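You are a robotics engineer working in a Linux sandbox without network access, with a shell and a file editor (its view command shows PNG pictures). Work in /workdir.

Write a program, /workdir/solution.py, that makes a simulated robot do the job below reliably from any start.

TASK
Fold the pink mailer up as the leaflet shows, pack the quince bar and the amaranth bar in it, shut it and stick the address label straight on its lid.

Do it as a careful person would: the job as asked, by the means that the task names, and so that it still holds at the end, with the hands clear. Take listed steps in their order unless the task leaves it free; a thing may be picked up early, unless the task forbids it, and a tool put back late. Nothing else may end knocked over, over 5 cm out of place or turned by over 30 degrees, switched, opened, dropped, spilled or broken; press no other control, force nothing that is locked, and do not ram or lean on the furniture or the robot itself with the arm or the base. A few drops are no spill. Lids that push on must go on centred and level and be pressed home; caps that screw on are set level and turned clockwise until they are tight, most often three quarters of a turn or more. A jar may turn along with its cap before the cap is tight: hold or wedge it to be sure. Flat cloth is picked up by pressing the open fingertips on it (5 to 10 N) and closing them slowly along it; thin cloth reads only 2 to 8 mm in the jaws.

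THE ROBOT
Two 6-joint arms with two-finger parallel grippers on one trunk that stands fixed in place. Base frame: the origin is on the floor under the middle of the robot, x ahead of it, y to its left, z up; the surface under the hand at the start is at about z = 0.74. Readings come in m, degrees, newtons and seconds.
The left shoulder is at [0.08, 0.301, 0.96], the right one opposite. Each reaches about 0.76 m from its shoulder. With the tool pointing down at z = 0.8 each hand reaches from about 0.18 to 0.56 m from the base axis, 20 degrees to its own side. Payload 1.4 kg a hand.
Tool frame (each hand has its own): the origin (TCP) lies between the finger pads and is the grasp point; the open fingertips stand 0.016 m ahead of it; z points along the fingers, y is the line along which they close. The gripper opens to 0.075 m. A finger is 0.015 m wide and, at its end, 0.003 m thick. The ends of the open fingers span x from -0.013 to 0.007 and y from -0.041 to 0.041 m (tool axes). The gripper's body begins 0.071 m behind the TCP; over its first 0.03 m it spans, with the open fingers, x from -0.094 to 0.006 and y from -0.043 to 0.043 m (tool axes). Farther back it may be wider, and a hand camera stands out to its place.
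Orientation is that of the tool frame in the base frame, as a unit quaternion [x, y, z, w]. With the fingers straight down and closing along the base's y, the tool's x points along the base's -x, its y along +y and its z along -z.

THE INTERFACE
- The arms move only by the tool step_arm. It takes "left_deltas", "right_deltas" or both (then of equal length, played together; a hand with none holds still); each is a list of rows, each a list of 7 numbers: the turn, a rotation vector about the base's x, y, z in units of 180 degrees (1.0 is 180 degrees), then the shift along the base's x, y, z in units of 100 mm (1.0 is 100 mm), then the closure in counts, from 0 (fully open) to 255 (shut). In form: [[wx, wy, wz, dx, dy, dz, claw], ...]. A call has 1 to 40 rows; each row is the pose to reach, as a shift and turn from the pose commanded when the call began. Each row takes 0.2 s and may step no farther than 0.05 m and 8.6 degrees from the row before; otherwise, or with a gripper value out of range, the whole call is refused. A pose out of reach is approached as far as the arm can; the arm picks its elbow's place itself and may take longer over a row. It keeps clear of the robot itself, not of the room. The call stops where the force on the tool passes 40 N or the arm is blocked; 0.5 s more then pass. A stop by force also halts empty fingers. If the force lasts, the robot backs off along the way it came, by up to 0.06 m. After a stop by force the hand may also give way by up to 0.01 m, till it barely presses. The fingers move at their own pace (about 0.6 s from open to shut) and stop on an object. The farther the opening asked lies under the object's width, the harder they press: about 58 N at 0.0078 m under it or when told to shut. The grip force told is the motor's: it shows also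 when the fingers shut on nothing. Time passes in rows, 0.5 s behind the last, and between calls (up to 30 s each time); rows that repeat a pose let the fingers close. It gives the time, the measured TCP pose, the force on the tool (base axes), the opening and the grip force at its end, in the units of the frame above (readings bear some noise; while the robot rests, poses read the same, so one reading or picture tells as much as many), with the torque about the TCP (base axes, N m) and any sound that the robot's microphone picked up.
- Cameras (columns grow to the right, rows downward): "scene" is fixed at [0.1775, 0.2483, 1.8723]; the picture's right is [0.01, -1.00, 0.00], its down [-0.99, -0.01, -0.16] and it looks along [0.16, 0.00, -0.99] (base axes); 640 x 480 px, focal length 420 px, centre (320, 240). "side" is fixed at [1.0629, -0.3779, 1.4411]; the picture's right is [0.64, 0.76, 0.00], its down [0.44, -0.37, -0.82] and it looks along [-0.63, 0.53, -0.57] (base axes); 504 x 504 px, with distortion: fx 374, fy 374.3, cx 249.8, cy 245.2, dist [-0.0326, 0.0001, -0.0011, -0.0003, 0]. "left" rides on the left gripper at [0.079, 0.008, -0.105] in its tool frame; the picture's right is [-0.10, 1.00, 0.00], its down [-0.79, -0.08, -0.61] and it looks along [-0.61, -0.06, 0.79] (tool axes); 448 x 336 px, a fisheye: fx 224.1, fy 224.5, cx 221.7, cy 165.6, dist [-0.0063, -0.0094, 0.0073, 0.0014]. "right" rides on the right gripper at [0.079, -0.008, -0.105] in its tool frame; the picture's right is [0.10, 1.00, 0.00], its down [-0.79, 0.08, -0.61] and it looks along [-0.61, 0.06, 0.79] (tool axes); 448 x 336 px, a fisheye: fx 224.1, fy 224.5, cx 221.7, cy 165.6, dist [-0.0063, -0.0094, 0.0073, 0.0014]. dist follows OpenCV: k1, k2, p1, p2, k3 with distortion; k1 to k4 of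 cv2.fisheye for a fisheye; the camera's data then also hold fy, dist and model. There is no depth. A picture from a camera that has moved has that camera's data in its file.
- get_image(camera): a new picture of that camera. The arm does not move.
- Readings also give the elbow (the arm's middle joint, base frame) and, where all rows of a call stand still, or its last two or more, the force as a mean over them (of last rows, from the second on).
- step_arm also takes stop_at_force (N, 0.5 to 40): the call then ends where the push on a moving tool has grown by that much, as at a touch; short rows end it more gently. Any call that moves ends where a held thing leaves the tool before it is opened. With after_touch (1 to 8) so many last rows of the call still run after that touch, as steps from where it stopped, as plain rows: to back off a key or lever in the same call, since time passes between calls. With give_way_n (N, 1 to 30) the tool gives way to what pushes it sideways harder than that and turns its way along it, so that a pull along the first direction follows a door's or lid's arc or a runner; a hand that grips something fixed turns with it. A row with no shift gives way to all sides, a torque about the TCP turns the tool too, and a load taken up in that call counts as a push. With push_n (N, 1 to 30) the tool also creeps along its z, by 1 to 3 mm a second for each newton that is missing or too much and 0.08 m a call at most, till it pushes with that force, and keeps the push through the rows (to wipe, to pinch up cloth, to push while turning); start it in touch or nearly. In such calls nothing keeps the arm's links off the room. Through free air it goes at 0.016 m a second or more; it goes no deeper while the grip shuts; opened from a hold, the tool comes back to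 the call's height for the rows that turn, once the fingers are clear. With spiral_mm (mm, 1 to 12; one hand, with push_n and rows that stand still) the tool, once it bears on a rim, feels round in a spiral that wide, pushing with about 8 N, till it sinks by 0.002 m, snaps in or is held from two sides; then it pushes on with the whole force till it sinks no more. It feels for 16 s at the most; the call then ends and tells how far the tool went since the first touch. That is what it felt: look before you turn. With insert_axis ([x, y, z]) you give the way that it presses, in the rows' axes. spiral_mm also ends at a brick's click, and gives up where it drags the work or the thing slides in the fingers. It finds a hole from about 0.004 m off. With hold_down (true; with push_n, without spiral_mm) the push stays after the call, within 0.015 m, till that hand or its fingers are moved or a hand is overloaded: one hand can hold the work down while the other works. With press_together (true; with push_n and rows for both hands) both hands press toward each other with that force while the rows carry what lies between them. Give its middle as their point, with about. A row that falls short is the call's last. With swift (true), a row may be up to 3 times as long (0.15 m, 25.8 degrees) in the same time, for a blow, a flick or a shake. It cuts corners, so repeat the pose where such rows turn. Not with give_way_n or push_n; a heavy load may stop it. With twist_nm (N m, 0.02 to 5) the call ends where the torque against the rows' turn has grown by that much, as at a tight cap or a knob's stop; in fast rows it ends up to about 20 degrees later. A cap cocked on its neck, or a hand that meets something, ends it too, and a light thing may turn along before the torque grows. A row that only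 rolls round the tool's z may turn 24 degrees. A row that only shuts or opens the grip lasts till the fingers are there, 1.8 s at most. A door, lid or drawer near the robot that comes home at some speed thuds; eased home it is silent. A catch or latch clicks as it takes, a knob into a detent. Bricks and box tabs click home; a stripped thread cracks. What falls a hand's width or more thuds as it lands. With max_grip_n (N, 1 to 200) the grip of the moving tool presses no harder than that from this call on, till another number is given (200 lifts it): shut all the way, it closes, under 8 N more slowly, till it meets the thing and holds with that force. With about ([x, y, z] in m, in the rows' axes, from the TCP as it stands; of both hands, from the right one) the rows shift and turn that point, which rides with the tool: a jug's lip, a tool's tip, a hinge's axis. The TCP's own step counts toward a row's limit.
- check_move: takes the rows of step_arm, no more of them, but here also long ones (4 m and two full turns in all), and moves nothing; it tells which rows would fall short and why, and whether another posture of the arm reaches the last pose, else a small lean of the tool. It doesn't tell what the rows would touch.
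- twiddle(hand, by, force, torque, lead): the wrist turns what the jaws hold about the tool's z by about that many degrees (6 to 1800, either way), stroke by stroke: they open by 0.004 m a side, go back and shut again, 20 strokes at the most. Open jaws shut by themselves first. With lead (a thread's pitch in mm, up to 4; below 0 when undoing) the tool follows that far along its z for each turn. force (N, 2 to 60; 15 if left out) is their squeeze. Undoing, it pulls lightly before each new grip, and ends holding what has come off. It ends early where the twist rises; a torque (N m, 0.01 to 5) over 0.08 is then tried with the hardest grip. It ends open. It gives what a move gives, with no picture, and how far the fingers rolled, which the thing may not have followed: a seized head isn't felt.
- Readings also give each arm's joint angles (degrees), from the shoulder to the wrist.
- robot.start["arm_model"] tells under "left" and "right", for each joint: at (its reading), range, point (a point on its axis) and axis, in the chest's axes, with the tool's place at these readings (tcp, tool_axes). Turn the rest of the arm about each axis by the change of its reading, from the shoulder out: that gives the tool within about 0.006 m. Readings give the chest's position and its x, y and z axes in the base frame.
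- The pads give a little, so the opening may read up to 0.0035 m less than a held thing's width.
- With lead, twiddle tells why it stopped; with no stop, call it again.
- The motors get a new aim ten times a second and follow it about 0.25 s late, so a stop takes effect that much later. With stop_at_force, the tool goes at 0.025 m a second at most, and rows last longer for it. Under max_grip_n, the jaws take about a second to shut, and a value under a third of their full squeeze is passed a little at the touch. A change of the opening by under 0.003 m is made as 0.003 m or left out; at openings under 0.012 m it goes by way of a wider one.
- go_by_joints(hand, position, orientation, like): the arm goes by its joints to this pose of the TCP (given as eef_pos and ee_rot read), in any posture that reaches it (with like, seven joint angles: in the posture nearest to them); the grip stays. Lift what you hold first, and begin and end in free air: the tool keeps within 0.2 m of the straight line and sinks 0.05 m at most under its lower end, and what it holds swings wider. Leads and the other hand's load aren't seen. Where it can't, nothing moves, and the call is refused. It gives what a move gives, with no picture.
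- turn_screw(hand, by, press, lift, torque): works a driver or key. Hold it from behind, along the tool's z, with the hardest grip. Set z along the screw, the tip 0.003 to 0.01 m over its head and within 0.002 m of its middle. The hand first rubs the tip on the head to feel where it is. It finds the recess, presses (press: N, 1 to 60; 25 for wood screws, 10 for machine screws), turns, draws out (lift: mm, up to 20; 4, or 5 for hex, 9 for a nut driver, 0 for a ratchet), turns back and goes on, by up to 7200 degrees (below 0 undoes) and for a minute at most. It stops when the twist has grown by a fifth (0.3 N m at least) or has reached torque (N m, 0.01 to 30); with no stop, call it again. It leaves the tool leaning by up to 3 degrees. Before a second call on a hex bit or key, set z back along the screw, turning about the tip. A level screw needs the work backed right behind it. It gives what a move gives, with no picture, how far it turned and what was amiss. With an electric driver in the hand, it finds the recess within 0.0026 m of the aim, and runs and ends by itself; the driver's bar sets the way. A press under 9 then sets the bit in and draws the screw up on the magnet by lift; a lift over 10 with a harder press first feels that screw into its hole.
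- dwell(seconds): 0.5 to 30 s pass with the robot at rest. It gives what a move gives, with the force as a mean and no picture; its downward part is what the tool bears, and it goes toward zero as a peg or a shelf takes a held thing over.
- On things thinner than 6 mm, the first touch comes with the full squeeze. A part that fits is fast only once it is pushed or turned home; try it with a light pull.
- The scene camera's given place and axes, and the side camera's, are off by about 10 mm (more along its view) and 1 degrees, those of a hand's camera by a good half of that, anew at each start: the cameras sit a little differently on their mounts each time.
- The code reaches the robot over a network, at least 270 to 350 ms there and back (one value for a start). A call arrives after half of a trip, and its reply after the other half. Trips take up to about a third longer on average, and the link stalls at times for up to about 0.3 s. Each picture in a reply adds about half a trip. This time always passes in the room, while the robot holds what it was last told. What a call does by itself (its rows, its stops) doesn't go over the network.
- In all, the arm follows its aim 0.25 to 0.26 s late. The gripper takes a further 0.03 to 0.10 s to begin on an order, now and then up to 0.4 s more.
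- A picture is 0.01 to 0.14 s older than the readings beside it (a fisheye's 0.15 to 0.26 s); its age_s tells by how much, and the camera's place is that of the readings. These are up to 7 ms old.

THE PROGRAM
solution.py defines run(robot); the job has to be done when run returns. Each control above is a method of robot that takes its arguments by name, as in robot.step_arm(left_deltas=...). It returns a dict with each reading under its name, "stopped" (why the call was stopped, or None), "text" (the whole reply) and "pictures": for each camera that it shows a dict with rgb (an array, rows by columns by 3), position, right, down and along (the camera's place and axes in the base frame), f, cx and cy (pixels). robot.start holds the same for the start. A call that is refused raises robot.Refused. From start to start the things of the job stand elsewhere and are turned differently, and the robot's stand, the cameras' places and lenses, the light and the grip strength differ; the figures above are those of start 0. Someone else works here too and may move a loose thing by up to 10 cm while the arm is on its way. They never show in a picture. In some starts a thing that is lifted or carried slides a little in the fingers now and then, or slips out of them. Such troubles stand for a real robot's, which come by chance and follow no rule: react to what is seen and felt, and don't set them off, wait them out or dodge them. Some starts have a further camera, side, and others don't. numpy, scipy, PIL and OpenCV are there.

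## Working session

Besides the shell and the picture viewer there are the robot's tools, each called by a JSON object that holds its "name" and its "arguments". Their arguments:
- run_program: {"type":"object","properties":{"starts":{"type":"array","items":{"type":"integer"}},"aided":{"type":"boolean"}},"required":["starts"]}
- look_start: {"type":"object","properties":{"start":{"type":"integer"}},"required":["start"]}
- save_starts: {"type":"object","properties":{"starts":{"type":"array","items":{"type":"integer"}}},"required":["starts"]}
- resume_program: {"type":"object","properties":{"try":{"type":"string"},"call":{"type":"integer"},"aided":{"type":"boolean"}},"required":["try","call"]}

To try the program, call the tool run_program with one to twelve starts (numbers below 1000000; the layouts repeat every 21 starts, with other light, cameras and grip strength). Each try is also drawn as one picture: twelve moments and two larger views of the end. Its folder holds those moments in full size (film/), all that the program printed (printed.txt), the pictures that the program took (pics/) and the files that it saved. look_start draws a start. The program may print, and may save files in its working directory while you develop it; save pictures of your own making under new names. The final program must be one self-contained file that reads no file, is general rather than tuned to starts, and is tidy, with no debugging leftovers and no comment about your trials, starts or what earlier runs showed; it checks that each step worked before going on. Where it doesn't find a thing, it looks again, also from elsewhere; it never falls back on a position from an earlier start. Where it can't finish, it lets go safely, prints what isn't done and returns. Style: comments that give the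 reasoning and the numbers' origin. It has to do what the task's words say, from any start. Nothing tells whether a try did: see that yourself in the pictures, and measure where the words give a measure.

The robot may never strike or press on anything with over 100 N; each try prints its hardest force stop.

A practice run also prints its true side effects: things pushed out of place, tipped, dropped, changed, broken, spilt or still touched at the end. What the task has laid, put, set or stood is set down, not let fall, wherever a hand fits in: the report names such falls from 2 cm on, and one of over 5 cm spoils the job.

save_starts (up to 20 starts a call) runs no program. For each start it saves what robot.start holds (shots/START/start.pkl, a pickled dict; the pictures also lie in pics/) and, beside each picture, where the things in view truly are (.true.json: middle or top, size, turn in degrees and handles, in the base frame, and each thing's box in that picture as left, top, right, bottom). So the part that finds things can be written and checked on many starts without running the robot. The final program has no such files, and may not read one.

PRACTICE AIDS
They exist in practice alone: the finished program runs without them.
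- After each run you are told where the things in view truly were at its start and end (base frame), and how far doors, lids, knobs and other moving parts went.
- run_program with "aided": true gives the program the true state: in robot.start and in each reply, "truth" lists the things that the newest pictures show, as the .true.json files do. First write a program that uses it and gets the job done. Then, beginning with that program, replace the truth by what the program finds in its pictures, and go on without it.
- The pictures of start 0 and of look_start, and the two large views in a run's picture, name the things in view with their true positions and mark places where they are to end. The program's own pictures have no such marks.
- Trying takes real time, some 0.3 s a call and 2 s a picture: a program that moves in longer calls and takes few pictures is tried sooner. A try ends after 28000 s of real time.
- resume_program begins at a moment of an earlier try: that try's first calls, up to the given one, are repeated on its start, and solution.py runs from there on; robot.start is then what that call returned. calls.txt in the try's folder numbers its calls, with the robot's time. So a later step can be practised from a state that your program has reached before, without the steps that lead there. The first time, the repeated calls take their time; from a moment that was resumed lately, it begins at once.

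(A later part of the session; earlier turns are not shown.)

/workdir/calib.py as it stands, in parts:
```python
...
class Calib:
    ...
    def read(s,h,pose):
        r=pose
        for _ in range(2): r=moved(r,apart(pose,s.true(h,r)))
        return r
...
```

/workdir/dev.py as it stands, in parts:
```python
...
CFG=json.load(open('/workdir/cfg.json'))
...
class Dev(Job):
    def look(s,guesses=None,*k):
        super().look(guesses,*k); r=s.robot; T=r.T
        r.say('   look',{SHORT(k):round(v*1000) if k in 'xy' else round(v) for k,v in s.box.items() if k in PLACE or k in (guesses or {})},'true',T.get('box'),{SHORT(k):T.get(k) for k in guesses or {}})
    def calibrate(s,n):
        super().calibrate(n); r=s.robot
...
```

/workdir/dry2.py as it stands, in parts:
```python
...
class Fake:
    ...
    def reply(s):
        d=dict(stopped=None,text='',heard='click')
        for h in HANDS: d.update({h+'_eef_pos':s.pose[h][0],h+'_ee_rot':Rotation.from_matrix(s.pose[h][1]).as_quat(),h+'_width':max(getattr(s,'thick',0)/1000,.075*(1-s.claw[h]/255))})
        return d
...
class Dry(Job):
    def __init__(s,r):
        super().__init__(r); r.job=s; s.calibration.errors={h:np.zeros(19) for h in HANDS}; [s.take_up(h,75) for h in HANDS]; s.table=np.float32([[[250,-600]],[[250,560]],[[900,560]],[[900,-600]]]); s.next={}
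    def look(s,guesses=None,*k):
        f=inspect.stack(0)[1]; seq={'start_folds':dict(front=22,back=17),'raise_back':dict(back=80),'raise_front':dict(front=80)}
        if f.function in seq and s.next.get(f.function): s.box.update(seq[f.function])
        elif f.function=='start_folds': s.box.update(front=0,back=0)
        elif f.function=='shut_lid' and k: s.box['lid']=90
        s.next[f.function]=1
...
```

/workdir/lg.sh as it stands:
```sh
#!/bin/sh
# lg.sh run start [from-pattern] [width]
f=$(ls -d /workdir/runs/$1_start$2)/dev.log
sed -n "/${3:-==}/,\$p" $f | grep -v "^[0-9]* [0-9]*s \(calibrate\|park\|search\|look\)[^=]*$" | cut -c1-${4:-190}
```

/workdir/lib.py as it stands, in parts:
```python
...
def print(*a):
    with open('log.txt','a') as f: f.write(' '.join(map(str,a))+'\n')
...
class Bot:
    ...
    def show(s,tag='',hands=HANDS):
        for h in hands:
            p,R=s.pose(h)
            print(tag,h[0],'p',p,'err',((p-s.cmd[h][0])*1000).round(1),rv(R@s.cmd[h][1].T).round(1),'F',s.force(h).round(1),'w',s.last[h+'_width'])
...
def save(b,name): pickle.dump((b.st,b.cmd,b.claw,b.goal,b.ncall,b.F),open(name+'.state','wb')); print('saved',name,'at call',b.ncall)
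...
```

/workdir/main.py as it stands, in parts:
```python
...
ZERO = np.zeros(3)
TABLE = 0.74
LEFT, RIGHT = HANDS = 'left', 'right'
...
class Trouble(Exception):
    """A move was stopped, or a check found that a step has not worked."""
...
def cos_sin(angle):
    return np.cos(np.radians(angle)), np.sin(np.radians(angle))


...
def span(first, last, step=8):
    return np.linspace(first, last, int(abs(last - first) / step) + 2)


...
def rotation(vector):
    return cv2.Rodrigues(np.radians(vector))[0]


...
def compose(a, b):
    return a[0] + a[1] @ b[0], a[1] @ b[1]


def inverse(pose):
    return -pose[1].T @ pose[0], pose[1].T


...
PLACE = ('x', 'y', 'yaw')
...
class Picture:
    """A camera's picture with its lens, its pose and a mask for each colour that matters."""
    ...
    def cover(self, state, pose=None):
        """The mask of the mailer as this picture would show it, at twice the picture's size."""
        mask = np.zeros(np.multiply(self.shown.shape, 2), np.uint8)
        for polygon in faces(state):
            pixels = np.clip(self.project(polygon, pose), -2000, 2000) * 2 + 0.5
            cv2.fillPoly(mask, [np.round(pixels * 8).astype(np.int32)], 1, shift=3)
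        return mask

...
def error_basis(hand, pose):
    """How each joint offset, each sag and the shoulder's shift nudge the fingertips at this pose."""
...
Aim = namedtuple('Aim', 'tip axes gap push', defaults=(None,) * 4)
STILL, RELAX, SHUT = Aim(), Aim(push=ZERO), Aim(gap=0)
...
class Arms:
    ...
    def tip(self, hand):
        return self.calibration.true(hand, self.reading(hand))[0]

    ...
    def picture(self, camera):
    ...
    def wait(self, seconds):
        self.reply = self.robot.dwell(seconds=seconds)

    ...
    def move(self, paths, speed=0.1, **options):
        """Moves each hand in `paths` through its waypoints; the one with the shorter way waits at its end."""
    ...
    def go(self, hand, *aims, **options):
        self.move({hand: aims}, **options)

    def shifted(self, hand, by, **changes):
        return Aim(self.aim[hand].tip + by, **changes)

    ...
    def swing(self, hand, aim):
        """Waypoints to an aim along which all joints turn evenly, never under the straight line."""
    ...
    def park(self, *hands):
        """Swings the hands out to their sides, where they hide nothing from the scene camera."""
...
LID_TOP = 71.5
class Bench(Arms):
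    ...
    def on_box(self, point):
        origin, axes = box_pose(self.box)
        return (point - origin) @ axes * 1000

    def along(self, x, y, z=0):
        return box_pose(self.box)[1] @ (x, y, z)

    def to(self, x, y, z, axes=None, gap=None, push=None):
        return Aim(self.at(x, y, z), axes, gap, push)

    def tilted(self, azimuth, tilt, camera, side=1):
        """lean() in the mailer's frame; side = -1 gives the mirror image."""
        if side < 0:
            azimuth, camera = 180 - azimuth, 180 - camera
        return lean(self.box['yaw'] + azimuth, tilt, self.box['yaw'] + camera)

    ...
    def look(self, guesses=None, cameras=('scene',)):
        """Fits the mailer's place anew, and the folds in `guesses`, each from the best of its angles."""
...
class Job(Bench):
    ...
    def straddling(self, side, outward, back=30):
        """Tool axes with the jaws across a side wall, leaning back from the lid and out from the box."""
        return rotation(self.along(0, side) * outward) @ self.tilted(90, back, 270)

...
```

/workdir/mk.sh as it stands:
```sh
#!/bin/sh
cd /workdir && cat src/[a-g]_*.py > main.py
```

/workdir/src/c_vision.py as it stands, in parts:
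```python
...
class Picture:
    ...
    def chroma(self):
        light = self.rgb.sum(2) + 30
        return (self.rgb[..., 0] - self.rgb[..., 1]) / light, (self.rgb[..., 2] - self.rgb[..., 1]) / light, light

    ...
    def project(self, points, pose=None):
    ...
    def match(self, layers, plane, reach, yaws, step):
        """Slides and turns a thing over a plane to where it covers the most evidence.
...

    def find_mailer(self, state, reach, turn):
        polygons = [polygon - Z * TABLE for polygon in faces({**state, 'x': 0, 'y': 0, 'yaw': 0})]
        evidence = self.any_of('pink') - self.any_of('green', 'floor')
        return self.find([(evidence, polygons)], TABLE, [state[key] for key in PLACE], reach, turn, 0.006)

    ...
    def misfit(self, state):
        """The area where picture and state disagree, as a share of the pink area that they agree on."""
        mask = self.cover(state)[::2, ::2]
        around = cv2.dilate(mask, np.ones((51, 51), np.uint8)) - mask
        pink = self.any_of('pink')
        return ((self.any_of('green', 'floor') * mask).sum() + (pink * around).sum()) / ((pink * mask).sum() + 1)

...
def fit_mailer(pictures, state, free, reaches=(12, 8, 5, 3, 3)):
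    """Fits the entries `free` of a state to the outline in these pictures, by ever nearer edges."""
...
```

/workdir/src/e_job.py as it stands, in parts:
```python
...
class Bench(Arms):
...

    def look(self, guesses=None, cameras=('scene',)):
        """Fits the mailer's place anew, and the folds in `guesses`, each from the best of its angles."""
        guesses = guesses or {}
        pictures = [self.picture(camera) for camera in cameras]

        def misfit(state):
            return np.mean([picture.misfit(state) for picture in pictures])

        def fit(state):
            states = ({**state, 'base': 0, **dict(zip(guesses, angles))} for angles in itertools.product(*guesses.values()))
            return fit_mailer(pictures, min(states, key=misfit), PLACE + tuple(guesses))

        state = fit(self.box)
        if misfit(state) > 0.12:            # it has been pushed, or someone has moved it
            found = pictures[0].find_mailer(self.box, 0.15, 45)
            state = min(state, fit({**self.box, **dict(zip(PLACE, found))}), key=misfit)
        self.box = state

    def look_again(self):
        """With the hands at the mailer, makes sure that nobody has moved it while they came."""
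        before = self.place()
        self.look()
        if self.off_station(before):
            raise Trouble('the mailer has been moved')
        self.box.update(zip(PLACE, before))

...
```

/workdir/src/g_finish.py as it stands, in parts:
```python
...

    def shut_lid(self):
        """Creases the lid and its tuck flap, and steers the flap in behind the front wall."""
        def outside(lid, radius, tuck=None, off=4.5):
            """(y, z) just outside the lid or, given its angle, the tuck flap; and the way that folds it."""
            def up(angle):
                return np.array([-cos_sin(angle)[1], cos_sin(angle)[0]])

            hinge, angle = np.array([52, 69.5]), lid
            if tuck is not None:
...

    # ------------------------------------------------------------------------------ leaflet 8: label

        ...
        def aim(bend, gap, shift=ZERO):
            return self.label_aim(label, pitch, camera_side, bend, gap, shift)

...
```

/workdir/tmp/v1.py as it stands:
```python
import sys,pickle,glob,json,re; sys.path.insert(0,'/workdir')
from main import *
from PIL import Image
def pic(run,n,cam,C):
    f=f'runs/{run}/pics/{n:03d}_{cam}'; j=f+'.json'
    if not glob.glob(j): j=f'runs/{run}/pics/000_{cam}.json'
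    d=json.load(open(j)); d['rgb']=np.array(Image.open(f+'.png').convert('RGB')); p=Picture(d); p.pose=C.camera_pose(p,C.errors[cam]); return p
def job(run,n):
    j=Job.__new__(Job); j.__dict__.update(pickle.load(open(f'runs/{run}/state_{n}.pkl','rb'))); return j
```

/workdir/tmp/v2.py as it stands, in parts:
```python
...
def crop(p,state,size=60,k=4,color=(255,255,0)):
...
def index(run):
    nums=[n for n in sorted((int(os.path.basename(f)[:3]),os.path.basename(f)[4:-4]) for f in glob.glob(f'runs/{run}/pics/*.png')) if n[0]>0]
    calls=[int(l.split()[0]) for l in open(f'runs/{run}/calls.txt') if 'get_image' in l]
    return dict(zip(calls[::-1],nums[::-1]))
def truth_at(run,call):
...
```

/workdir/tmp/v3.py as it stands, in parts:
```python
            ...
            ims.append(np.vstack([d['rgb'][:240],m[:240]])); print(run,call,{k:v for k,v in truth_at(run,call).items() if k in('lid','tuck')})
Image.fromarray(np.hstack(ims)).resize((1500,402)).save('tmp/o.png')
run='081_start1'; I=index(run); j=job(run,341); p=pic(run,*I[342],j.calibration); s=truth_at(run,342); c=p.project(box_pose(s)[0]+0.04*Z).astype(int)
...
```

```bash
cd /workdir && cat > exp.py <<'EOF'
from main import *
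def up(angle): return np.array([-cos_sin(angle)[1], cos_sin(angle)[0]])
def outside(lid, radius, tuck=None, off=4.5):
    hinge, angle = np.array([52, 69.5]), lid
    if tuck is not None: hinge, angle = hinge + 99.5 * up(lid), lid + tuck
    return hinge + radius * up(angle) - off * up(angle + 90), up(angle + 90)
def passing(j):
    r=j.robot; self=j; j.look({'lid':(0,)})
    def rolled(angle): return rotation(self.along(1, 0) * angle) @ self.tilted(0, 30, 180)
    def on_lid(lid, radius, force):
        point, inward = outside(lid, radius, off=6)
        return self.to(28, *point, self.tilted(0, 50, 270), 0, self.along(0, *inward) * force)
    def at(y,z,roll,fy=0,fz=0): return self.to(28,y,z,rolled(roll),0,self.along(0,fy,fz))
    def st():
        j.picture('scene'); p=j.on_box(j.tip(LEFT)); return f"({p[1]:.0f},{p[2]:.0f}) f{np.linalg.norm(j.reply['left_wrist_force']):.0f} {r.T['lid']}/{r.T['tuck']}"
    self.move({LEFT: self.swing(LEFT, self.to(-150, 90, 170, self.tilted(0, 50, 270), 0)) + [self.to(28, 85, 160)],
               RIGHT: self.swing(RIGHT, self.to(130, -20, 115, self.straddling(1, 32, 25), 0)) + [self.to(100, 0, 80), self.to(83.5, 0, 80)]}, speed=0.18)
    self.go(RIGHT, self.to(83, 0, 73), Aim(push=-17 * Z), speed=0.02)
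    for angles in (span(0, 40), span(48, 76)): self.go(LEFT, *(on_lid(angle, 80 - angle / 4, 2) for angle in angles), speed=0.06)
    self.go(LEFT, *(on_lid(angle, 70, 0) for angle in span(76, 25, 12)), self.to(0, 20, 190), speed=.12)
    for roll,y in ((0,-106),(0,-100),(0,-112),(0,-94),(20,-106),(20,-100),(-10,-106),(0,-88)):
        j.picture('scene'); lid,tuck=r.T['lid'],r.T['tuck']; out=[f'{lid}/{tuck}']
        try:
            self.go(LEFT, at(*outside(lid,52,tuck,40)[0],10), at(*outside(lid,52,tuck,12)[0],10), speed=.12)
            self.go(LEFT, *(at(*outside(l,52,max(t,tuck))[0],rr) for l,t,rr in ((max(lid,42),0,10),(60,3,5),(75,8,roll))), at(y,60,roll), speed=.05); out.append(st())
            self.go(LEFT, at(y,22,roll), speed=.04); out.append(st())
            self.go(LEFT, at(-90,22,roll,2), speed=.04); out.append(st())
            self.go(LEFT, at(-130,25,roll), at(-135,100,10), at(-110,190,10), speed=.1)
        except Trouble as e:
            out.append('STOP'); self.go(LEFT, at(-120,80,10), at(-110,190,10), speed=.1)
        r.say('EXP',roll,y,*out,r.T['box'],sep=' | ')
EOF
echo '{"try":"081_start6","call":322,"exp":"passing"}' > cfg.json
```

```text
(no output)
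```

{"name": "resume_program", "arguments": {"try": "081_start6", "call": 322, "aided": true}}

```text
start 6: the program crashed; ended at 971 s after 15 calls; force stops 0; side effects: dulces box right roll is still touched; picture: runs/082_start6/film.png
truly, at the start (base frame, m): pink mailer middle [0.473, 0.004, 0.741], turned -137.0 degrees; quince bar middle [0.385, 0.225, 0.75], turned -33.0 degrees; pink mailer inside top [0.476, 0.001, 0.743], turned -137.0 degrees; amaranth bar middle [0.594, 0.404, 0.749], turned -8.0 degrees; address label middle [0.431, -0.378, 0.815], turned -67.0 degrees; pink mailer right wall top middle [0.357, -0.106, 0.741], turned to -0.0 degrees (shut 90.0, open 0.0); pink mailer right inner wall middle [0.33, -0.131, 0.741], turned to -0.0 degrees (shut 90.0, open 0.0); pink mailer right outer wall middle [0.384, -0.08, 0.741], turned to -0.0 degrees (shut 90.0, open 0.0); pink mailer right front ear middle [0.337, -0.009, 0.741], turned to -0.0 degrees (shut 90.0, open 0.0); pink mailer right back ear middle [0.452, -0.131, 0.741], turned to 0.0 degrees (shut 90.0, open 0.0); pink mailer left front ear middle [0.494, 0.139, 0.741], turned to -0.0 degrees (shut 90.0, open 0.0); pink mailer front wall middle [0.414, 0.066, 0.741], turned to 0.0 degrees (shut 90.0, open 0.0); pink mailer back wall middle [0.532, -0.059, 0.741], turned to -0.0 degrees (shut 90.0, open 0.0); pink mailer right lid wing middle [0.515, -0.189, 0.741], turned to 0.0 degrees (shut 90.0, open 0.0); pink mailer left outer wall middle [0.562, 0.088, 0.741], turned to -0.0 degrees (shut 90.0, open 0.0); pink mailer left wall top middle [0.589, 0.114, 0.741], turned to -0.0 degrees (shut 90.0, open 0.0)
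truly, at the end (base frame, m): pink mailer middle [0.404, 0.073, 0.741], turned -82.0 degrees; quince bar middle [0.4, 0.07, 0.753], turned -83.0 degrees; pink mailer inside top [0.408, 0.073, 0.743], turned -82.0 degrees; amaranth bar middle [0.399, 0.07, 0.772], turned -83.0 degrees; address label middle [0.431, -0.378, 0.815], turned -67.0 degrees; pink mailer right lid wing middle [0.411, -0.005, 0.819], turned to 89.0 degrees (shut 90.0, open 0.0); pink mailer right wall top middle [0.415, -0.011, 0.809], turned to 94.3 degrees (shut 90.0, open 0.0); pink mailer right outer wall middle [0.416, -0.015, 0.776], turned to 90.4 degrees (shut 90.0, open 0.0); pink mailer right inner wall middle [0.415, -0.008, 0.776], turned to 85.3 degrees (shut 90.0, open 0.0); pink mailer right front ear middle [0.387, -0.015, 0.774], turned to 90.0 degrees (shut 90.0, open 0.0); pink mailer right back ear middle [0.443, -0.008, 0.774], turned to 90.0 degrees (shut 90.0, open 0.0); pink mailer tuck flap middle [0.346, 0.065, 0.878], turned to 18.2 degrees (shut 90.0, open 0.0); pink mailer lid middle [0.414, 0.074, 0.839], turned to 53.1 degrees (shut 90.0, open 0.0); pink mailer front wall middle [0.353, 0.066, 0.775], turned to 90.8 degrees (shut 90.0, open 0.0); pink mailer back wall middle [0.455, 0.079, 0.776], turned to 90.5 degrees (shut 90.0, open 0.0); pink mailer left lid wing middle [0.39, 0.148, 0.819], turned to 91.1 degrees (shut 90.0, open 0.0)
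truly, parts that move: pink mailer right wall top turns from 90 (shut) to 0 (open) degrees: -0 at the start, -0 to 99.1 on the way, 94.3 at the end; pink mailer right inner wall turns from 90 (shut) to 0 (open) degrees: -0 at the start, -0.1 to 112.3 on the way, 85.3 at the end; pink mailer right outer wall turns from 90 (shut) to 0 (open) degrees: -0 at the start, -0.1 to 90.4 on the way, 90.4 at the end; pink mailer right front ear turns from 90 (shut) to 0 (open) degrees: -0 at the start, -5.9 to 151.1 on the way, 90 at the end; pink mailer right back ear turns from 90 (shut) to 0 (open) degrees: 0 at the start, -32.9 to 160.8 on the way, 90 at the end; pink mailer left front ear turns from 90 (shut) to 0 (open) degrees: -0 at the start, -5.9 to 164.3 on the way, 89.5 at the end; pink mailer front wall turns from 90 (shut) to 0 (open) degrees: 0 at the start, -2.3 to 137.9 on the way, 90.8 at the end; pink mailer back wall turns from 90 (shut) to 0 (open) degrees: -0 at the start, -0.1 to 148.3 on the way, 90.5 at the end
Traceback (most recent call last):
  File "solution.py", line 7, in run
    def run(robot): dev.run(robot)
                    ~~~~~~~^^^^^^^
  File "/workdir/dev.py", line 84, in run
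    import importlib, exp; importlib.reload(exp); getattr(exp,CFG['exp'])(make(spy))
                                                  ~~~~~~~~~~~~~~~~~~~~~~~^^^^^^^^^^^
  File "/workdir/exp.py", line 31, in passing
    r.say('EXP',roll,y,*out,r.T['box'],sep=' | ')
    ~~~~~^^^^^^^^^^^^^^^^^^^^^^^^^^^^^^^^^^^^^^^^
TypeError: Spy.say() got an unexpected keyword argument 'sep'
```

```bash
cd /workdir && grep -h "EXP\|Error\|Trouble" $(ls -d runs/* | tail -1)/dev.log
```

```text
    r.say('EXP',roll,y,*out,r.T['box'],sep=' | ')
TypeError: Spy.say() got an unexpected keyword argument 'sep'
```

```bash
cd /workdir && sed -i "s/r.say('EXP',roll,y,\*out,r.T\['box'\],sep=' | ')/r.say('EXP',roll,y,' | '.join(out),r.T['box'])/" exp.py
```

```text
(no output)
```

{"name": "resume_program", "arguments": {"try": "081_start6", "call": 322, "aided": true}}

```text
start 6: the program ran to its end; ended at 1067 s after 78 calls; force stops 0; side effects: dulces box right roll is still touched; picture: runs/083_start6/film.png
truly, at the start (base frame, m): pink mailer middle [0.473, 0.004, 0.741], turned -137.0 degrees; quince bar middle [0.385, 0.225, 0.75], turned -33.0 degrees; pink mailer inside top [0.476, 0.001, 0.743], turned -137.0 degrees; amaranth bar middle [0.594, 0.404, 0.749], turned -8.0 degrees; address label middle [0.431, -0.378, 0.815], turned -67.0 degrees; pink mailer right wall top middle [0.357, -0.106, 0.741], turned to -0.0 degrees (shut 90.0, open 0.0); pink mailer right inner wall middle [0.33, -0.131, 0.741], turned to -0.0 degrees (shut 90.0, open 0.0); pink mailer right outer wall middle [0.384, -0.08, 0.741], turned to -0.0 degrees (shut 90.0, open 0.0); pink mailer right front ear middle [0.337, -0.009, 0.741], turned to -0.0 degrees (shut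 90.0, open 0.0); pink mailer right back ear middle [0.452, -0.131, 0.741], turned to 0.0 degrees (shut 90.0, open 0.0); pink mailer left front ear middle [0.494, 0.139, 0.741], turned to -0.0 degrees (shut 90.0, open 0.0); pink mailer front wall middle [0.414, 0.066, 0.741], turned to 0.0 degrees (shut 90.0, open 0.0); pink mailer back wall middle [0.532, -0.059, 0.741], turned to -0.0 degrees (shut 90.0, open 0.0); pink mailer right lid wing middle [0.515, -0.189, 0.741], turned to 0.0 degrees (shut 90.0, open 0.0); pink mailer left outer wall middle [0.562, 0.088, 0.741], turned to -0.0 degrees (shut 90.0, open 0.0); pink mailer left wall top middle [0.589, 0.114, 0.741], turned to -0.0 degrees (shut 90.0, open 0.0)
truly, at the end (base frame, m): amaranth bar middle [0.402, 0.071, 0.772], turned -84.0 degrees; address label middle [0.431, -0.378, 0.815], turned -67.0 degrees; pink mailer right lid wing middle [0.411, -0.004, 0.818], turned to 89.0 degrees (shut 90.0, open 0.0); pink mailer right wall top middle [0.415, -0.01, 0.809], turned to 94.3 degrees (shut 90.0, open 0.0); pink mailer right outer wall middle [0.416, -0.014, 0.776], turned to 90.4 degrees (shut 90.0, open 0.0); pink mailer right inner wall middle [0.415, -0.007, 0.776], turned to 85.2 degrees (shut 90.0, open 0.0); pink mailer right front ear middle [0.387, -0.014, 0.774], turned to 90.0 degrees (shut 90.0, open 0.0); pink mailer lid middle [0.417, 0.075, 0.838], turned to 54.2 degrees (shut 90.0, open 0.0); pink mailer tuck flap middle [0.347, 0.068, 0.873], turned to 23.6 degrees (shut 90.0, open 0.0); pink mailer front wall middle [0.356, 0.068, 0.775], turned to 90.7 degrees (shut 90.0, open 0.0); pink mailer back wall middle [0.458, 0.079, 0.776], turned to 90.6 degrees (shut 90.0, open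 0.0); pink mailer left lid wing middle [0.395, 0.149, 0.818], turned to 91.0 degrees (shut 90.0, open 0.0); pink mailer left wall top middle [0.398, 0.158, 0.81], turned to 88.9 degrees (shut 90.0, open 0.0); pink mailer left inner wall middle [0.399, 0.155, 0.777], turned to 90.5 degrees (shut 90.0, open 0.0); pink mailer left outer wall middle [0.398, 0.162, 0.776], turned to 89.6 degrees (shut 90.0, open 0.0); label feeder middle [0.471, -0.361, 0.777], turned -67.0 degrees
truly, parts that move: pink mailer right wall top turns from 90 (shut) to 0 (open) degrees: -0 at the start, -0 to 94.3 on the way, 94.3 at the end; pink mailer right inner wall turns from 90 (shut) to 0 (open) degrees: -0 at the start, -0 to 87.5 on the way, 85.2 at the end; pink mailer right outer wall turns from 90 (shut) to 0 (open) degrees: -0 at the start, -0 to 90.4 on the way, 90.4 at the end; pink mailer right front ear turns from 90 (shut) to 0 (open) degrees: -0 at the start, -0 to 90.1 on the way, 90 at the end; pink mailer right back ear turns from 90 (shut) to 0 (open) degrees: 0 at the start, 0 to 0 on the way, 0 at the end; pink mailer left front ear turns from 90 (shut) to 0 (open) degrees: -0 at the start, -0 to -0 on the way, -0 at the end; pink mailer front wall turns from 90 (shut) to 0 (open) degrees: 0 at the start, 0 to 91.1 on the way, 90.7 at the end; pink mailer back wall turns from 90 (shut) to 0 (open) degrees: -0 at the start, -0 to 91.1 on the way, 90.6 at the end
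```

```bash
cd /workdir && grep -h "EXP\|Error\|Trouble" $(ls -d runs/* | tail -1)/dev.log
```

```text
EXP 0 -106 36/0 | (-98,64) f7 87/19 | (-111,23) f5 87/31 | (-99,20) f8 88/41 (401, 72, -81)
EXP 0 -100 53/19 | (-98,63) f2 88/20 | (-104,24) f3 87/35 | (-98,22) f6 88/41 (401, 72, -81)
EXP 0 -112 54/20 | (-111,61) f2 80/22 | (-114,23) f6 87/26 | (-99,21) f8 87/39 (401, 72, -81)
EXP 0 -94 54/20 | (-95,62) f2 87/22 | (-99,23) f3 87/39 | (-96,23) f6 87/41 (401, 72, -81)
EXP 20 -106 54/21 | (-104,61) f3 87/22 | (-106,24) f3 69/22 | (-89,23) f6 70/32 (401, 72, -81)
EXP 20 -100 54/21 | (-98,63) f4 87/22 | (-101,24) f1 84/27 | (-93,22) f4 83/36 (401, 72, -81)
EXP -10 -106 54/21 | (-105,61) f3 86/22 | (-109,23) f3 87/33 | (-97,23) f7 88/43 (401, 72, -81)
EXP 0 -88 54/22 | (-92,59) f2 88/25 | (-94,22) f3 87/45 | (-93,21) f7 87/45 (401, 72, -81)
```

```bash
cd /workdir && python - <<'EOF'
import re
p='src/c_vision.py'; s=open(p).read()
s=s.replace('''    def find_mailer(self, state, reach, turn):''','''    def mind_table(self, corners):
        """Card in the shade is as brown as the floor; but in front of the table, no floor can show."""
        rim = np.concatenate([np.linspace(a, b, 40) for a, b in zip(corners, np.roll(corners, -1, 0))]) / 1000
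        pixels = self.project(np.c_[rim, np.full(len(rim), TABLE)])
        table = cv2.fillPoly(np.zeros(self.shown.shape, np.uint8), [np.int32(pixels)], 1) > 0
        red, blue, light = self.chroma()
        self.colour['pink'] |= table & (red > 0.045) & (blue > -0.06) & (light > 110)
        self.colour['floor'] &= ~self.colour['pink']

    def find_mailer(self, state, reach, turn):''')
open(p,'w').write(s)
EOF
./mk.sh; cat > tmp/v4.py <<'EOF'
from v2 import *
for run in sys.argv[1:]:
    I=index(run); st=max(int(f.split('_')[-1][:-4]) for f in glob.glob(f'runs/{run}/state_*.pkl')); j=job(run,st)
    calls=[int(l.split()[0]) for l in open(f'runs/{run}/dev.log') if re.match(r'\d+ \d+s look:.* scene',l)]
    calls=[c for c in calls if truth_at(run,c).get('front',0)>60]
    for mind in (0,1):
        E=[];Mi=[]
        for c in calls:
            p=pic(run,*I[c],j.calibration); s=truth_at(run,c)
            if mind: p.mind_table(j.table)
            f=fit_mailer([p],{**s,'x':s['x']+.004,'y':s['y']-.004,'yaw':s['yaw']+3},PLACE+(('lid',) if s.get('right inner',0)>60 else ()))
            E.append([(f['x']-s['x'])*1000,(f['y']-s['y'])*1000,f['yaw']-s['yaw'],f.get('lid',0)-s.get('lid',0)]); Mi.append(p.misfit(f))
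        E=np.array(E); m=np.median(E,0); print(run,mind,'median',m.round(1),'sd',E.std(0).round(1),'max',abs(E-m).max(0).round(1),'misfit',np.median(Mi).round(2),np.max(Mi).round(2))
EOF
python tmp/v4.py 081_start1 081_start6 081_start17 079_start4 079_start13 079_start2
```

```text
081_start1 0 median [-9.1 -0.4  0.5  0. ] sd [7.7 7.5 1.7 5.8] max [17.4 25.6  4.2 19.3] misfit 0.09 1.03
081_start1 1 median [-8.7  0.   0.1  0.1] sd [1.2 1.3 0.5 3.7] max [2.9 2.  1.6 9.8] misfit 0.02 0.09
081_start6 0 median [-3.7 -0.1  0.3  0.6] sd [1.1 0.6 0.3 1.6] max [2.3 1.1 0.6 3.5] misfit 0.01 0.07
081_start6 1 median [-3.8 -0.1  0.2  0.2] sd [1.3 0.4 0.3 9.4] max [ 2.6  0.7  0.6 41.5] misfit 0.01 0.51
081_start17 0 median [ 1.1 -3.6  0.   0. ] sd [1.2 0.7 0.4 4.8] max [ 2.4  1.3  1.2 18.9] misfit 0.02 0.07
081_start17 1 median [ 1.2 -3.7 -0.1  0. ] sd [1.2 0.6 0.4 1.4] max [2.3 1.2 1.1 3. ] misfit 0.02 0.06
079_start4 0 median [3.  1.7 0.2 0. ] sd [0.7 0.9 0.5 7.2] max [ 2.1  2.   1.1 28.3] misfit 0.01 0.06Traceback (most recent call last):
  File "/workdir/tmp/v4.py", line 10, in <module>
    if mind: p.mind_table(j.table)
             ~~~~~~~~~~~~^^^^^^^^^
  File "/workdir/main.py", line 380, in mind_table
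    pixels = self.project(np.c_[rim, np.full(len(rim), TABLE)])
                          ~~~~~^^^^^^^^^^^^^^^^^^^^^^^^^^^^^^^
    res = self.concatenate(tuple(objs), axis=axis)
ValueError: all the input arrays must have same number of dimensions, but the array at index 0 has 3 dimension(s) and the array at index 1 has 2 dimension(s)
```

```bash
cd /workdir && python - <<'EOF'
p='tmp/v1.py'; s=open(p).read()
s=s.replace("p=Picture(d); p.pose","""p=Picture(d)
    if cam in HANDS:
        p.mount=[v.picture.mount for v in C.views if v.camera==cam][0]; p.reading=compose(p.told,inverse(p.mount)); p.basis=error_basis(cam,p.reading)
    p.pose""")
open(p,'w').write(s)

p='src/e_job.py'; s=open(p).read()
old=s[s.index("    def look(self, guesses=None"):s.index("    def look_again")]
new='''    def look(self, guesses=None, cameras=('scene',)):
        """Fits the mailer's place anew, and the folds in `guesses`, each from the best of its angles."""
        guesses = guesses or {}
        pictures = [self.picture(camera) for camera in cameras]
        for picture in pictures:
            picture.mind_table(self.table)

        def misfit(state):
            return np.mean([picture.misfit(state) for picture in pictures])

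        def fit(state):
            states = ({**state, 'base': 0, **dict(zip(guesses, angles))}
                      for angles in itertools.product(*guesses.values()))
            state = min(states, key=misfit)
            # A fold that the outline hardly shows can run astray; the guess then stands.
            fitted, placed = (fit_mailer(pictures, state, free) for free in (PLACE + tuple(guesses), PLACE))
            return fitted if misfit(fitted) < misfit(placed) + 0.005 else placed

        state = fit(self.box)
        if misfit(state) > 0.1:             # it has been pushed, or someone has moved it
            found = pictures[0].find_mailer(self.box, 0.15, 45)
            state = min(state, fit({**self.box, **dict(zip(PLACE, found))}), key=misfit)
        self.box = state

'''
s=s.replace(old,new); open(p,'w').write(s)
EOF
./mk.sh; cat > tmp/v5.py <<'EOF'
from v2 import *
import time
for run in sys.argv[1:]:
    I=index(run); st=max(int(f.split('_')[-1][:-4]) for f in glob.glob(f'runs/{run}/state_*.pkl')); j=job(run,st)
    calls=[int(l.split()[0]) for l in open(f'runs/{run}/dev.log') if re.match(r'\d+ \d+s look:.* right',l)]
    for c in calls:
        s=truth_at(run,c); j.picture=lambda cam: pic(run,*I[c-(cam=='scene')],j.calibration)
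        j.box={**j.box,'x':s['x']+.003,'y':s['y']-.006,'yaw':s['yaw']+3}; t=time.time()
        j.look({'lid':(0,20,38,55,72,90),'tuck':(0,25,55,88)},('scene',RIGHT))
        print(run,c,s['lid'],s['tuck'],'->',*(round(j.box[k]) for k in ('lid','tuck')),[round((j.box[k]-s[k])*m) for k,m in zip(PLACE,(1000,1000,1))],round(time.time()-t,1))
EOF
python tmp/v5.py 081_start1 081_start6 081_start17
```

```text
081_start1 366 54 23 -> 57 22 [-12, -1, 1] 0.5
081_start1 397 27 77 -> 28 78 [-10, 0, 0] 0.5
081_start1 428 28 78 -> 29 78 [-11, -2, 0] 0.5
081_start6 347 54 22 -> 57 20 [-8, -2, 1] 0.5
081_start6 378 26 76 -> 28 71 [-4, 0, 0] 0.5
081_start17 354 91 89 -> 116 88 [0, -5, -1] 0.5
```

```bash
cd /workdir && python - <<'EOF'
p='src/g_finish.py'; s=open(p).read()
old=s[s.index("    def shut_lid(self):"):s.index("    # ------------------------------------------------------------------------------ leaflet 8")]
new='''    def across(self, y, z, roll, force=0, gap=0):
        """The left fingertips at (y, z) on the lid's way, leaning `roll` degrees off it, pushing to the back."""
        axes = rotation(self.along(roll, 0)) @ self.tilted(0, 30, 180)
        return self.to(28, y, z, axes, gap, self.along(0, force))

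    def over_lid(self, aim):
        """The left hand's way in to an aim: from its own side, over the lid and its flap."""
        _, y, z = self.on_box(aim.tip)
        return [self.to(-150, y, z + 30, aim.axes, aim.gap), self.to(0, y, z + 30), aim]

    def crease_lid(self):
        """Taken to 76 degrees with the wings inside, the lid comes to rest at about 37."""
        def on_lid(angle, radius, force):
            point, inward = lid_outside(angle, radius, off=6)
            return self.to(28, *point, push=self.along(0, *inward) * force)

        self.go(LEFT, *self.swing(LEFT, self.to(-150, 90, 170, self.tilted(0, 50, 270), 0)), self.to(28, 85, 160),
                speed=0.18)
        for angles in (span(0, 40), span(48, 76)):
            self.go(LEFT, *(on_lid(angle, 80 - angle / 4, 2) for angle in angles), speed=0.06)
            if self.on_box(self.tip(LEFT))[1] - self.on_box(self.aim[LEFT].tip)[1] > 13:
                raise Trouble('a wing catches on the rim')
        self.go(LEFT, *(on_lid(angle, 70, 0) for angle in span(76, 25, 12)), self.to(0, 50, 175),
                self.to(-150, 50, 190), speed=0.12)

    def crease_tuck(self, lid, tuck):
        """Folds the tuck flap to about 130 degrees, so that it comes to rest at about 77."""
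        def on_tuck(lid, roll, off=4.5):
            return self.across(*lid_outside(lid, 52, tuck, off)[0], roll)

        way = self.over_lid(on_tuck(lid, 10, 30))
        self.go(LEFT, *self.swing(LEFT, way[0]), *way[1:], on_tuck(lid, 10, 12), speed=0.18)
        # A push on the flap shuts the lid and bends the flap down over the front wall. The upright finger
        # then slips over its edge; a leaning one would stick on its face, or let it spring up.
        self.go(LEFT, *(on_tuck(angle, 5) for angle in span(lid, 80 - tuck, 12) if angle >= lid),
                self.across(-102, 60, 0), self.across(-102, 22, 0), speed=0.04)
        # Led up and back by its edge, the flap lifts the lid again and folds.
        for steps in (((-97, 21, 8, 2), (-92, 19, 22, 2), (-90, 39, 20, 3), (-80, 62, 20, 3)),
                      ((-64, 78, 22, 4), (-44, 81, 25, 5)), ((-26, 79, 30, 6),)):
            self.go(LEFT, *(self.across(*step) for step in steps), speed=0.04)
        self.wait(7)
        self.go(LEFT, self.across(-60, 82, 30), self.across(-100, 85, 30), self.across(-105, 135, 20), speed=0.06)
        self.go(LEFT, self.to(-150, -90, 180), speed=0.15)

    def tuck_in(self, lid, tuck):
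        """Pinched over its crease to 108 degrees or more, the flap's edge comes down inside the box."""
        def fingers_at(front, rear, force=0):
            y, z = rear - front
            return self.across(*(front + rear) / 2, np.degrees(np.arctan2(z, y)), force, np.hypot(y, z))

        def on_both(lid, tuck, force, off=1.5, radius=40):
            return fingers_at(lid_outside(lid, radius, tuck, off)[0], lid_outside(lid, 99.5 - radius, off=off)[0],
                              force)

        near = on_both(lid, tuck, 0, 17.5, 26)
        way = self.over_lid(near._replace(tip=near.tip - 0.045 * near.axes[:, 2]))
        self.go(LEFT, *self.swing(LEFT, way[0]), *way[1:], speed=0.18)
        self.go(LEFT, near, on_both(lid, tuck, 0, 5.5, 38), speed=0.06)
        for step in ((lid + 2, tuck + 18, 2), (47, 116, 3), (62, 114, 2)):
            self.go(LEFT, on_both(*step), speed=0.03)
        self.go(LEFT, fingers_at(np.array([-62, 77]), lid_outside(64, 60, off=1.5)[0]),
                fingers_at(np.array([-72, 62]), lid_outside(80, 60, off=1.5)[0]), speed=0.03)
        self.go(LEFT, self.shifted(LEFT, 0.07 * Z), speed=0.05)

    def press_lid(self):
        self.go(LEFT, *self.swing(LEFT, self.to(0, -28, 140, self.tilted(0, 15, 180), 0)), speed=0.15)
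        self.go(LEFT, self.to(0, -30, 95), self.to(0, -30, LID_TOP), speed=0.03)
        self.go(LEFT, Aim(push=-14 * Z), STILL)
        self.go(LEFT, self.to(0, -30, 140, push=ZERO), self.to(-110, -30, 170))

    def shut_lid(self):
        """Creases the lid and its tuck flap and steers the flap in, each as far as a look shows it is needed."""
        self.look({'lid': (0, 38, 55, 90), 'tuck': (0, 80)})
        for _ in range(9):
            # From above, a lid that has sprung up looks much like a shut one; from the side it does not.
            self.go(RIGHT, *self.swing(RIGHT, self.to(190, 10, 130, self.tilted(180, 30, 270), 0)), STILL, speed=0.18)
            self.look({'lid': (0, 20, 38, 55, 72, 90), 'tuck': (0, 25, 55, 88)}, ('scene', RIGHT))
            lid, tuck = self.box['lid'], self.box['tuck']
            if lid > 85:
                self.box.update(lid=90, tuck=90)
                return self.park()
            # The right hand holds the box down by its right wall's top, leaning out of the wing's way.
            self.go(RIGHT, self.to(130, -20, 115, self.straddling(1, 32, 25)), self.to(100, 0, 80),
                    self.to(83.5, 0, 80), speed=0.12)
            self.go(RIGHT, self.to(83, 0, 73), Aim(push=-17 * Z), speed=0.02)
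            if lid < 28:
                self.crease_lid()
            elif tuck < 62:
                self.crease_tuck(lid, tuck)
            else:
                if lid < 68:
                    self.tuck_in(lid, tuck)
                self.press_lid()
            self.move({LEFT: [STILL], RIGHT: [RELAX, self.to(130, 0, 115)]})
            self.park(LEFT)
        raise Trouble('the lid does not stay shut')

'''
s=s.replace(old,new).replace("self.move({LEFT: [STILL], RIGHT: [RELAX, self.to(130, 0, 115)]})","self.go(RIGHT, RELAX, self.to(130, 0, 115))"); open(p,'w').write(s)
p='src/b_mailer.py'; s=open(p).read()
s=s.rstrip('\n')+'''


def lid_outside(lid, radius, tuck=None, off=4.5):
    """(y, z) just outside the lid or, given its angle, the tuck flap; and the direction that folds it."""
    def up(angle):
        return np.array([-cos_sin(angle)[1], cos_sin(angle)[0]])

    hinge, angle = np.array([52, 69.5]), lid
    if tuck is not None:
        hinge, angle = hinge + 99.5 * up(lid), lid + tuck
    return hinge + radius * up(angle) - off * up(angle + 90), up(angle + 90)


'''
open(p,'w').write(s)
# dev: optional offset injected into each lid look
p='dev.py'; s=open(p).read()
s=s.replace("super().look(guesses,*k); r=s.robot; T=r.T\n","super().look(guesses,*k); r=s.robot; T=r.T\n        if CFG.get('off') and k: s.box.update(zip('xy',s.at(*CFG['off'])))\n")
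open(p,'w').write(s)
p='dry2.py'; s=open(p).read()
s=s.replace("elif f.function=='shut_lid' and k: s.box['lid']=90","elif f.function=='shut_lid' and k: s.box.update(zip(('lid','tuck'),s.lids.pop(0)))").replace("s.next={}","s.next={}; s.lids=[(0,0),(37,0),(54,22),(43,77),(30,70),(77,98),(90,90)]")
open(p,'w').write(s)
EOF
./mk.sh; python dry2.py 2>&1 | tail -22 | cut -c1-200; echo '{"try":"081_start6","call":322,"step":"shut","tries":2,"off":[0,7]}' > cfg.json
```

```text
  crease_lid:1562 {'l tuck': (-1, 6), 'l wingL': (-1, 2), 'l lid': (-1, 4)} 16
  crease_tuck:1574 {'l tuck': (2, 27)} 28
  crease_tuck:1579 {'l tuck': (0, 5)} 6
  crease_tuck:1579 {'l tuck': (-1, 2)} 3
  crease_tuck:1581 {'l tuck': (2, 0)} 12
  crease_tuck:1574 {'l tuck': (-1, 17)} 18
  crease_tuck:1579 {'l tuck': (-1, 10)} 11
  crease_tuck:1579 {'l tuck': (0, 5)} 6
  crease_tuck:1579 {'l tuck': (-1, 2)} 3
  crease_tuck:1581 {'l tuck': (0, 0)} 12
  tuck_in:1600 {'l lid': (2, 4)} 5
  press_lid:1606 {'l tuck': (0, 10), 'l lid': (1, 11)} 12
  press_lid:1607 {'l lid': (-1, 5), 'l tuck': (-1, 2)} 6
  press_lid:1608 {'l tuck': (-1, 0)} 11
  tuck_in:1596 {'l margin': (1, 15)} 31
  tuck_in:1599 {'l tuck': (4, 3)} 4
  tuck_in:1600 {'l tuck': (-1, 4)} 5
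  tuck_in:1602 {'l tuck': (0, 0)} 7
  press_lid:1606 {'l tuck': (-1, 10)} 12
  press_lid:1607 {'l tuck': (-1, 5), 'l lid': (-1, 2)} 6
  press_lid:1608 {'l tuck': (-1, 0)} 11
time 1003.7999999999987
```

{"name": "resume_program", "arguments": {"try": "081_start6", "call": 322, "aided": true}}

```text
start 6: the program ran to its end; ended at 1202 s after 101 calls; force stops 0; side effects: none; picture: runs/084_start6/film.png
truly, at the start (base frame, m): pink mailer middle [0.473, 0.004, 0.741], turned -137.0 degrees; quince bar middle [0.385, 0.225, 0.75], turned -33.0 degrees; pink mailer inside top [0.476, 0.001, 0.743], turned -137.0 degrees; amaranth bar middle [0.594, 0.404, 0.749], turned -8.0 degrees; address label middle [0.431, -0.378, 0.815], turned -67.0 degrees; pink mailer right wall top middle [0.357, -0.106, 0.741], turned to -0.0 degrees (shut 90.0, open 0.0); pink mailer right inner wall middle [0.33, -0.131, 0.741], turned to -0.0 degrees (shut 90.0, open 0.0); pink mailer right outer wall middle [0.384, -0.08, 0.741], turned to -0.0 degrees (shut 90.0, open 0.0); pink mailer right front ear middle [0.337, -0.009, 0.741], turned to -0.0 degrees (shut 90.0, open 0.0); pink mailer right back ear middle [0.452, -0.131, 0.741], turned to 0.0 degrees (shut 90.0, open 0.0); pink mailer left front ear middle [0.494, 0.139, 0.741], turned to -0.0 degrees (shut 90.0, open 0.0); pink mailer front wall middle [0.414, 0.066, 0.741], turned to 0.0 degrees (shut 90.0, open 0.0); pink mailer back wall middle [0.532, -0.059, 0.741], turned to -0.0 degrees (shut 90.0, open 0.0); pink mailer right lid wing middle [0.515, -0.189, 0.741], turned to 0.0 degrees (shut 90.0, open 0.0); pink mailer left outer wall middle [0.562, 0.088, 0.741], turned to -0.0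 degrees (shut 90.0, open 0.0); pink mailer left wall top middle [0.589, 0.114, 0.741], turned to -0.0 degrees (shut 90.0, open 0.0)
truly, at the end (base frame, m): pink mailer inside top [0.443, 0.086, 0.743], turned -65.0 degrees; amaranth bar middle [0.437, 0.079, 0.772], turned -66.0 degrees; address label middle [0.448, 0.065, 0.809], turned -65.0 degrees; label feeder middle [0.471, -0.361, 0.777], turned -67.0 degrees
truly, parts that move: pink mailer right wall top turns from 90 (shut) to 0 (open) degrees: -0 at the start, -0 to 94.6 on the way, 94 at the end; pink mailer right inner wall turns from 90 (shut) to 0 (open) degrees: -0 at the start, -0 to 87.5 on the way, 85.4 at the end; pink mailer right outer wall turns from 90 (shut) to 0 (open) degrees: -0 at the start, -0 to 90.4 on the way, 89.6 at the end; pink mailer right front ear turns from 90 (shut) to 0 (open) degrees: -0 at the start, -0 to 89.4 on the way, 89.4 at the end; pink mailer right back ear turns from 90 (shut) to 0 (open) degrees: 0 at the start, 0 to 0 on the way, 0 at the end; pink mailer left front ear turns from 90 (shut) to 0 (open) degrees: -0 at the start, -0 to 89.5 on the way, 89.5 at the end; pink mailer front wall turns from 90 (shut) to 0 (open) degrees: 0 at the start, 0 to 91.1 on the way, 89.3 at the end; pink mailer back wall turns from 90 (shut) to 0 (open) degrees: -0 at the start, -0 to 91.1 on the way, 91.1 at the end
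The mailer is folded, packed, shut and labelled.
```

```bash
cd /workdir && cat > cl.sh <<'EOF'
#!/bin/sh
# compact log: cl.sh run start from [until]
./lg.sh $1 $2 "$3" 230 | sed "/${4:-ZZZZ}/,\$d" | grep -v "back_off\|settle" | sed "s/quince=([^)]*)//; s/amaranth=([^)]*)//; s/^[0-9]* [0-9]*s //; s/<[a-z_]*//; s/'//g; s/{x: /{/; s/ y: / /; s/yaw: //; s/^\([a-z_]*\):[0-9]*/\1/; s/  */ /g" | awk '{k=$1; if(k==p && k!="look"){$1=""}; p=k; printf "%s|", $0; if(k=="look"||k=="==")printf "\n"}'; echo
EOF
chmod +x cl.sh; ./cl.sh 084 6 "== shut"; echo '{"try":"081_start1","call":341,"step":"shut","tries":2,"off":[0,-6],"until":"shut"}' > cfg.json
```

```text
== shut the lid (call 322)|
look scene box=(401,72,-81) label=(431,-378,815,-67)|
 look {397, 72, -80, lid: 8, tuck: -18} true (401, 72, -81) {lid: None, tuck: None}|
shut_lid R[191,10,131]w0f4 RW=87 RT=92 RO=90 RI=88 RFE=89 back=90 front=90 LW=91|look right LT=92|
 look {403, 73, -81, lid: 3, tuck: -4} true (401, 72, -81) {lid: 0, tuck: 0}|
shut_lid R[85,-1,81]w0f3 LI=87| R[85,-6,67]w0f22 RI=85|crease_lid L[27,82,163]w0f7 | L[30,12,128]w0f4 lid=32| L[29,-8,92]w0f5 lid=69| L[-151,50,188]w0f6 lid=36|shut_lid R[130,0,112]w0f1 LO=90| R[190,10,129]w0f4| look {401, 73, -80, lid: 40, tuck: 119} true (401, 73, -80) {lid: 36, tuck: 0}|
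shut_lid R[81,-2,81]w0f3 LFE=90| R[83,-7,67]w0f23|tuck_in L[-36,-56,159]w58f16 box=(402,72,-81,tilt10) RW=90 lid=68 tuck=4 back=86| L[27,-14,116]w48f4 box=(403,74,-81) RT=95 back=91| L[32,5,114]w32f3 lid=62 tuck=1| L[33,4,116]w45f3| L[33,-8,98]w45f4 lid=82| L[32,-28,85]w66f28 lid=88 tuck=8| L[28,-38,141]w67f2 lid=64 tuck=2|press_lid L[0,-29,141]w0f8 lid=50| L[0,-32,75]w0f5 lid=88| L[-2,-35,70]w0f24 tuck=-1| L[-110,-28,170]w0f4 lid=53|shut_lid R[131,1,113]w0f4 | R[190,11,129]w0f1| look {403, 74, -80, lid: 57, tuck: -3} true (403, 74, -81) {lid: 53, tuck: -1}|
shut_lid R[83,-1,78]w0f4 | R[84,-5,68]w0f21|crease_tuck L[28,-66,163]w0f4 | L[30,-107,23]w0f5 lid=87 tuck=39| L[25,-86,57]w0f6 box=(407,75,-83) lid=73 tuck=55 back=86| L[26,-37,85]w0f8 lid=40 tuck=107| L[27,-15,87]w0f2 lid=33 tuck=124|| L[27,-104,135]w0f3 lid=44 tuck=74 back=89| L[-153,-90,178]w0f3|shut_lid R[130,1,113]w0f2 | R[190,10,130]w0f4| look {408, 75, -83, lid: 47, tuck: 74} true (407, 75, -83) {lid: 44, tuck: 74}|
shut_lid R[83,-1,79]w0f5 | R[84,-6,67]w0f21|tuck_in L[5,-19,176]w62f1 | L[28,-23,121]w67f2| L[27,-20,108]w58f2 lid=54 tuck=95| L[26,-13,105]w45f3 tuck=120| L[27,-22,88]w45f3 lid=71 tuck=116| L[32,-35,76]w67f3 lid=78 tuck=100| L[28,-40,141]w67f1|press_lid L[0,-28,140]w0f6 | L[0,-32,73]w0f2 lid=90 tuck=89| L[-1,-36,68]w0f15| L[-108,-29,169]w0f2|shut_lid R[131,0,113]w0f2 | R[191,9,130]w0f7| look {407, 75, -83, lid: 126, tuck: 89} true (407, 75, -83) {lid: 91, tuck: 88}|
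== stick the label on (call 389)|
 found the label [428.0, -375.0, 24.0, 97.0]| look {402, 75, -83} true (407, 75, -83) {}|
turn_box R[77,-70,27]w0f2 | R[110,-52,109]w0f3| look {435, 83, -65} true (407, 75, -83) {}|
peel_label R[447,-240,141]w52f2 | right| R[416,-245,82]w52f3| R[416,-224,83]w52f2| R[416,-234,85]w0f4 label=(433,-377,823,-66,tilt1)| R[415,-273,197]w0f2 label=(391,-399,916,-67,tilt44)| right|stick_label L[-110,63,160]w0f1 R[18,-6,132]w0f2 label=(459,71,848,-65,tilt49)| R[18,-23,83]w0f2 label=(452,66,818,-65,tilt4)| L[7,31,101]w0f6 label=(452,67,818,-65,tilt2)|press L[17,25,77]w0f4 | L[16,23,72]w0f12 label=(452,67,818,-65,tilt3) LI=90|stick_label R[17,-55,82]w14f3 label=(448,65,810,-65,tilt3)| R[152,-60,150]w14f3| L[17,22,85]w0f2|press L[18,-1,78]w0f4 | L[17,-3,71]w0f12|stick_label L[17,-2,85]w0f2 |press L[17,-17,78]w0f3 | L[16,-18,71]w0f8|stick_label L[15,-19,86]w0f2 |press L[17,-33,78]w0f3 | L[16,-33,71]w0f7|stick_label L[16,-34,85]w0f3 |press L[18,33,78]w0f1 | L[17,32,72]w0f10|stick_label L[-109,-2,173]w0f4 |
```

```bash
cd /workdir && cat > tmp/v6.py <<'EOF'
from v2 import *
run='084_start6'; I=index(run); j=job(run,322); print(I)
calls=[int(l.split()[0]) for l in open(f'runs/{run}/dev.log') if re.match(r'\d+ \d+s look:.* right',l)]
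c=calls[1]; ks=sorted(I); k=ks.index(c) if c in I else ks.index(c-322)
P=[pic(run,*I[ks[k-1]],j.calibration),pic(run,*I[ks[k]],j.calibration)]
[p.mind_table(j.table) for p in P]
s={**j.box,'x':.403,'y':.073,'yaw':-81}
for lid in (20,38,55):
    print(lid,[[round(float(p.misfit({**s,'lid':lid,'tuck':t})),2) for p in P] for t in (0,25,55,88)])
s.update(lid=36,tuck=0,x=.397)
m=np.zeros_like(P[1].lens['rgb']); m[P[1].colour['pink']]=(255,0,255); m[P[1].colour['green']]=(0,160,0); m[P[1].colour['floor']]=(160,80,0)
cs,_=cv2.findContours(P[1].cover(s)[::2,::2].copy(),cv2.RETR_LIST,cv2.CHAIN_APPROX_NONE); cv2.drawContours(m,cs,-1,(255,255,0),1)
a=crop(P[0],s,56,3); Image.fromarray(np.hstack([a,np.vstack([P[1].lens['rgb'],m])])).save('tmp/o.png')
EOF
python tmp/v6.py
```

```text
{402: (454, 'right'), 397: (449, 'right'), 395: (447, 'scene'), 391: (443, 'scene'), 390: (442, 'scene'), 388: (440, 'right'), 387: (439, 'scene'), 370: (422, 'right'), 369: (421, 'scene'), 355: (407, 'right'), 354: (406, 'scene'), 337: (389, 'right'), 336: (388, 'scene'), 326: (378, 'right'), 325: (377, 'scene'), 323: (375, 'scene')}
20 [[0.12, 0.52], [0.12, 0.47], [0.12, 0.46], [0.12, 0.43]]
38 [[0.12, 0.2], [0.12, 0.22], [0.12, 0.24], [0.12, 0.19]]
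55 [[0.12, 0.28], [0.09, 0.31], [0.12, 0.29], [0.12, 0.16]]
```

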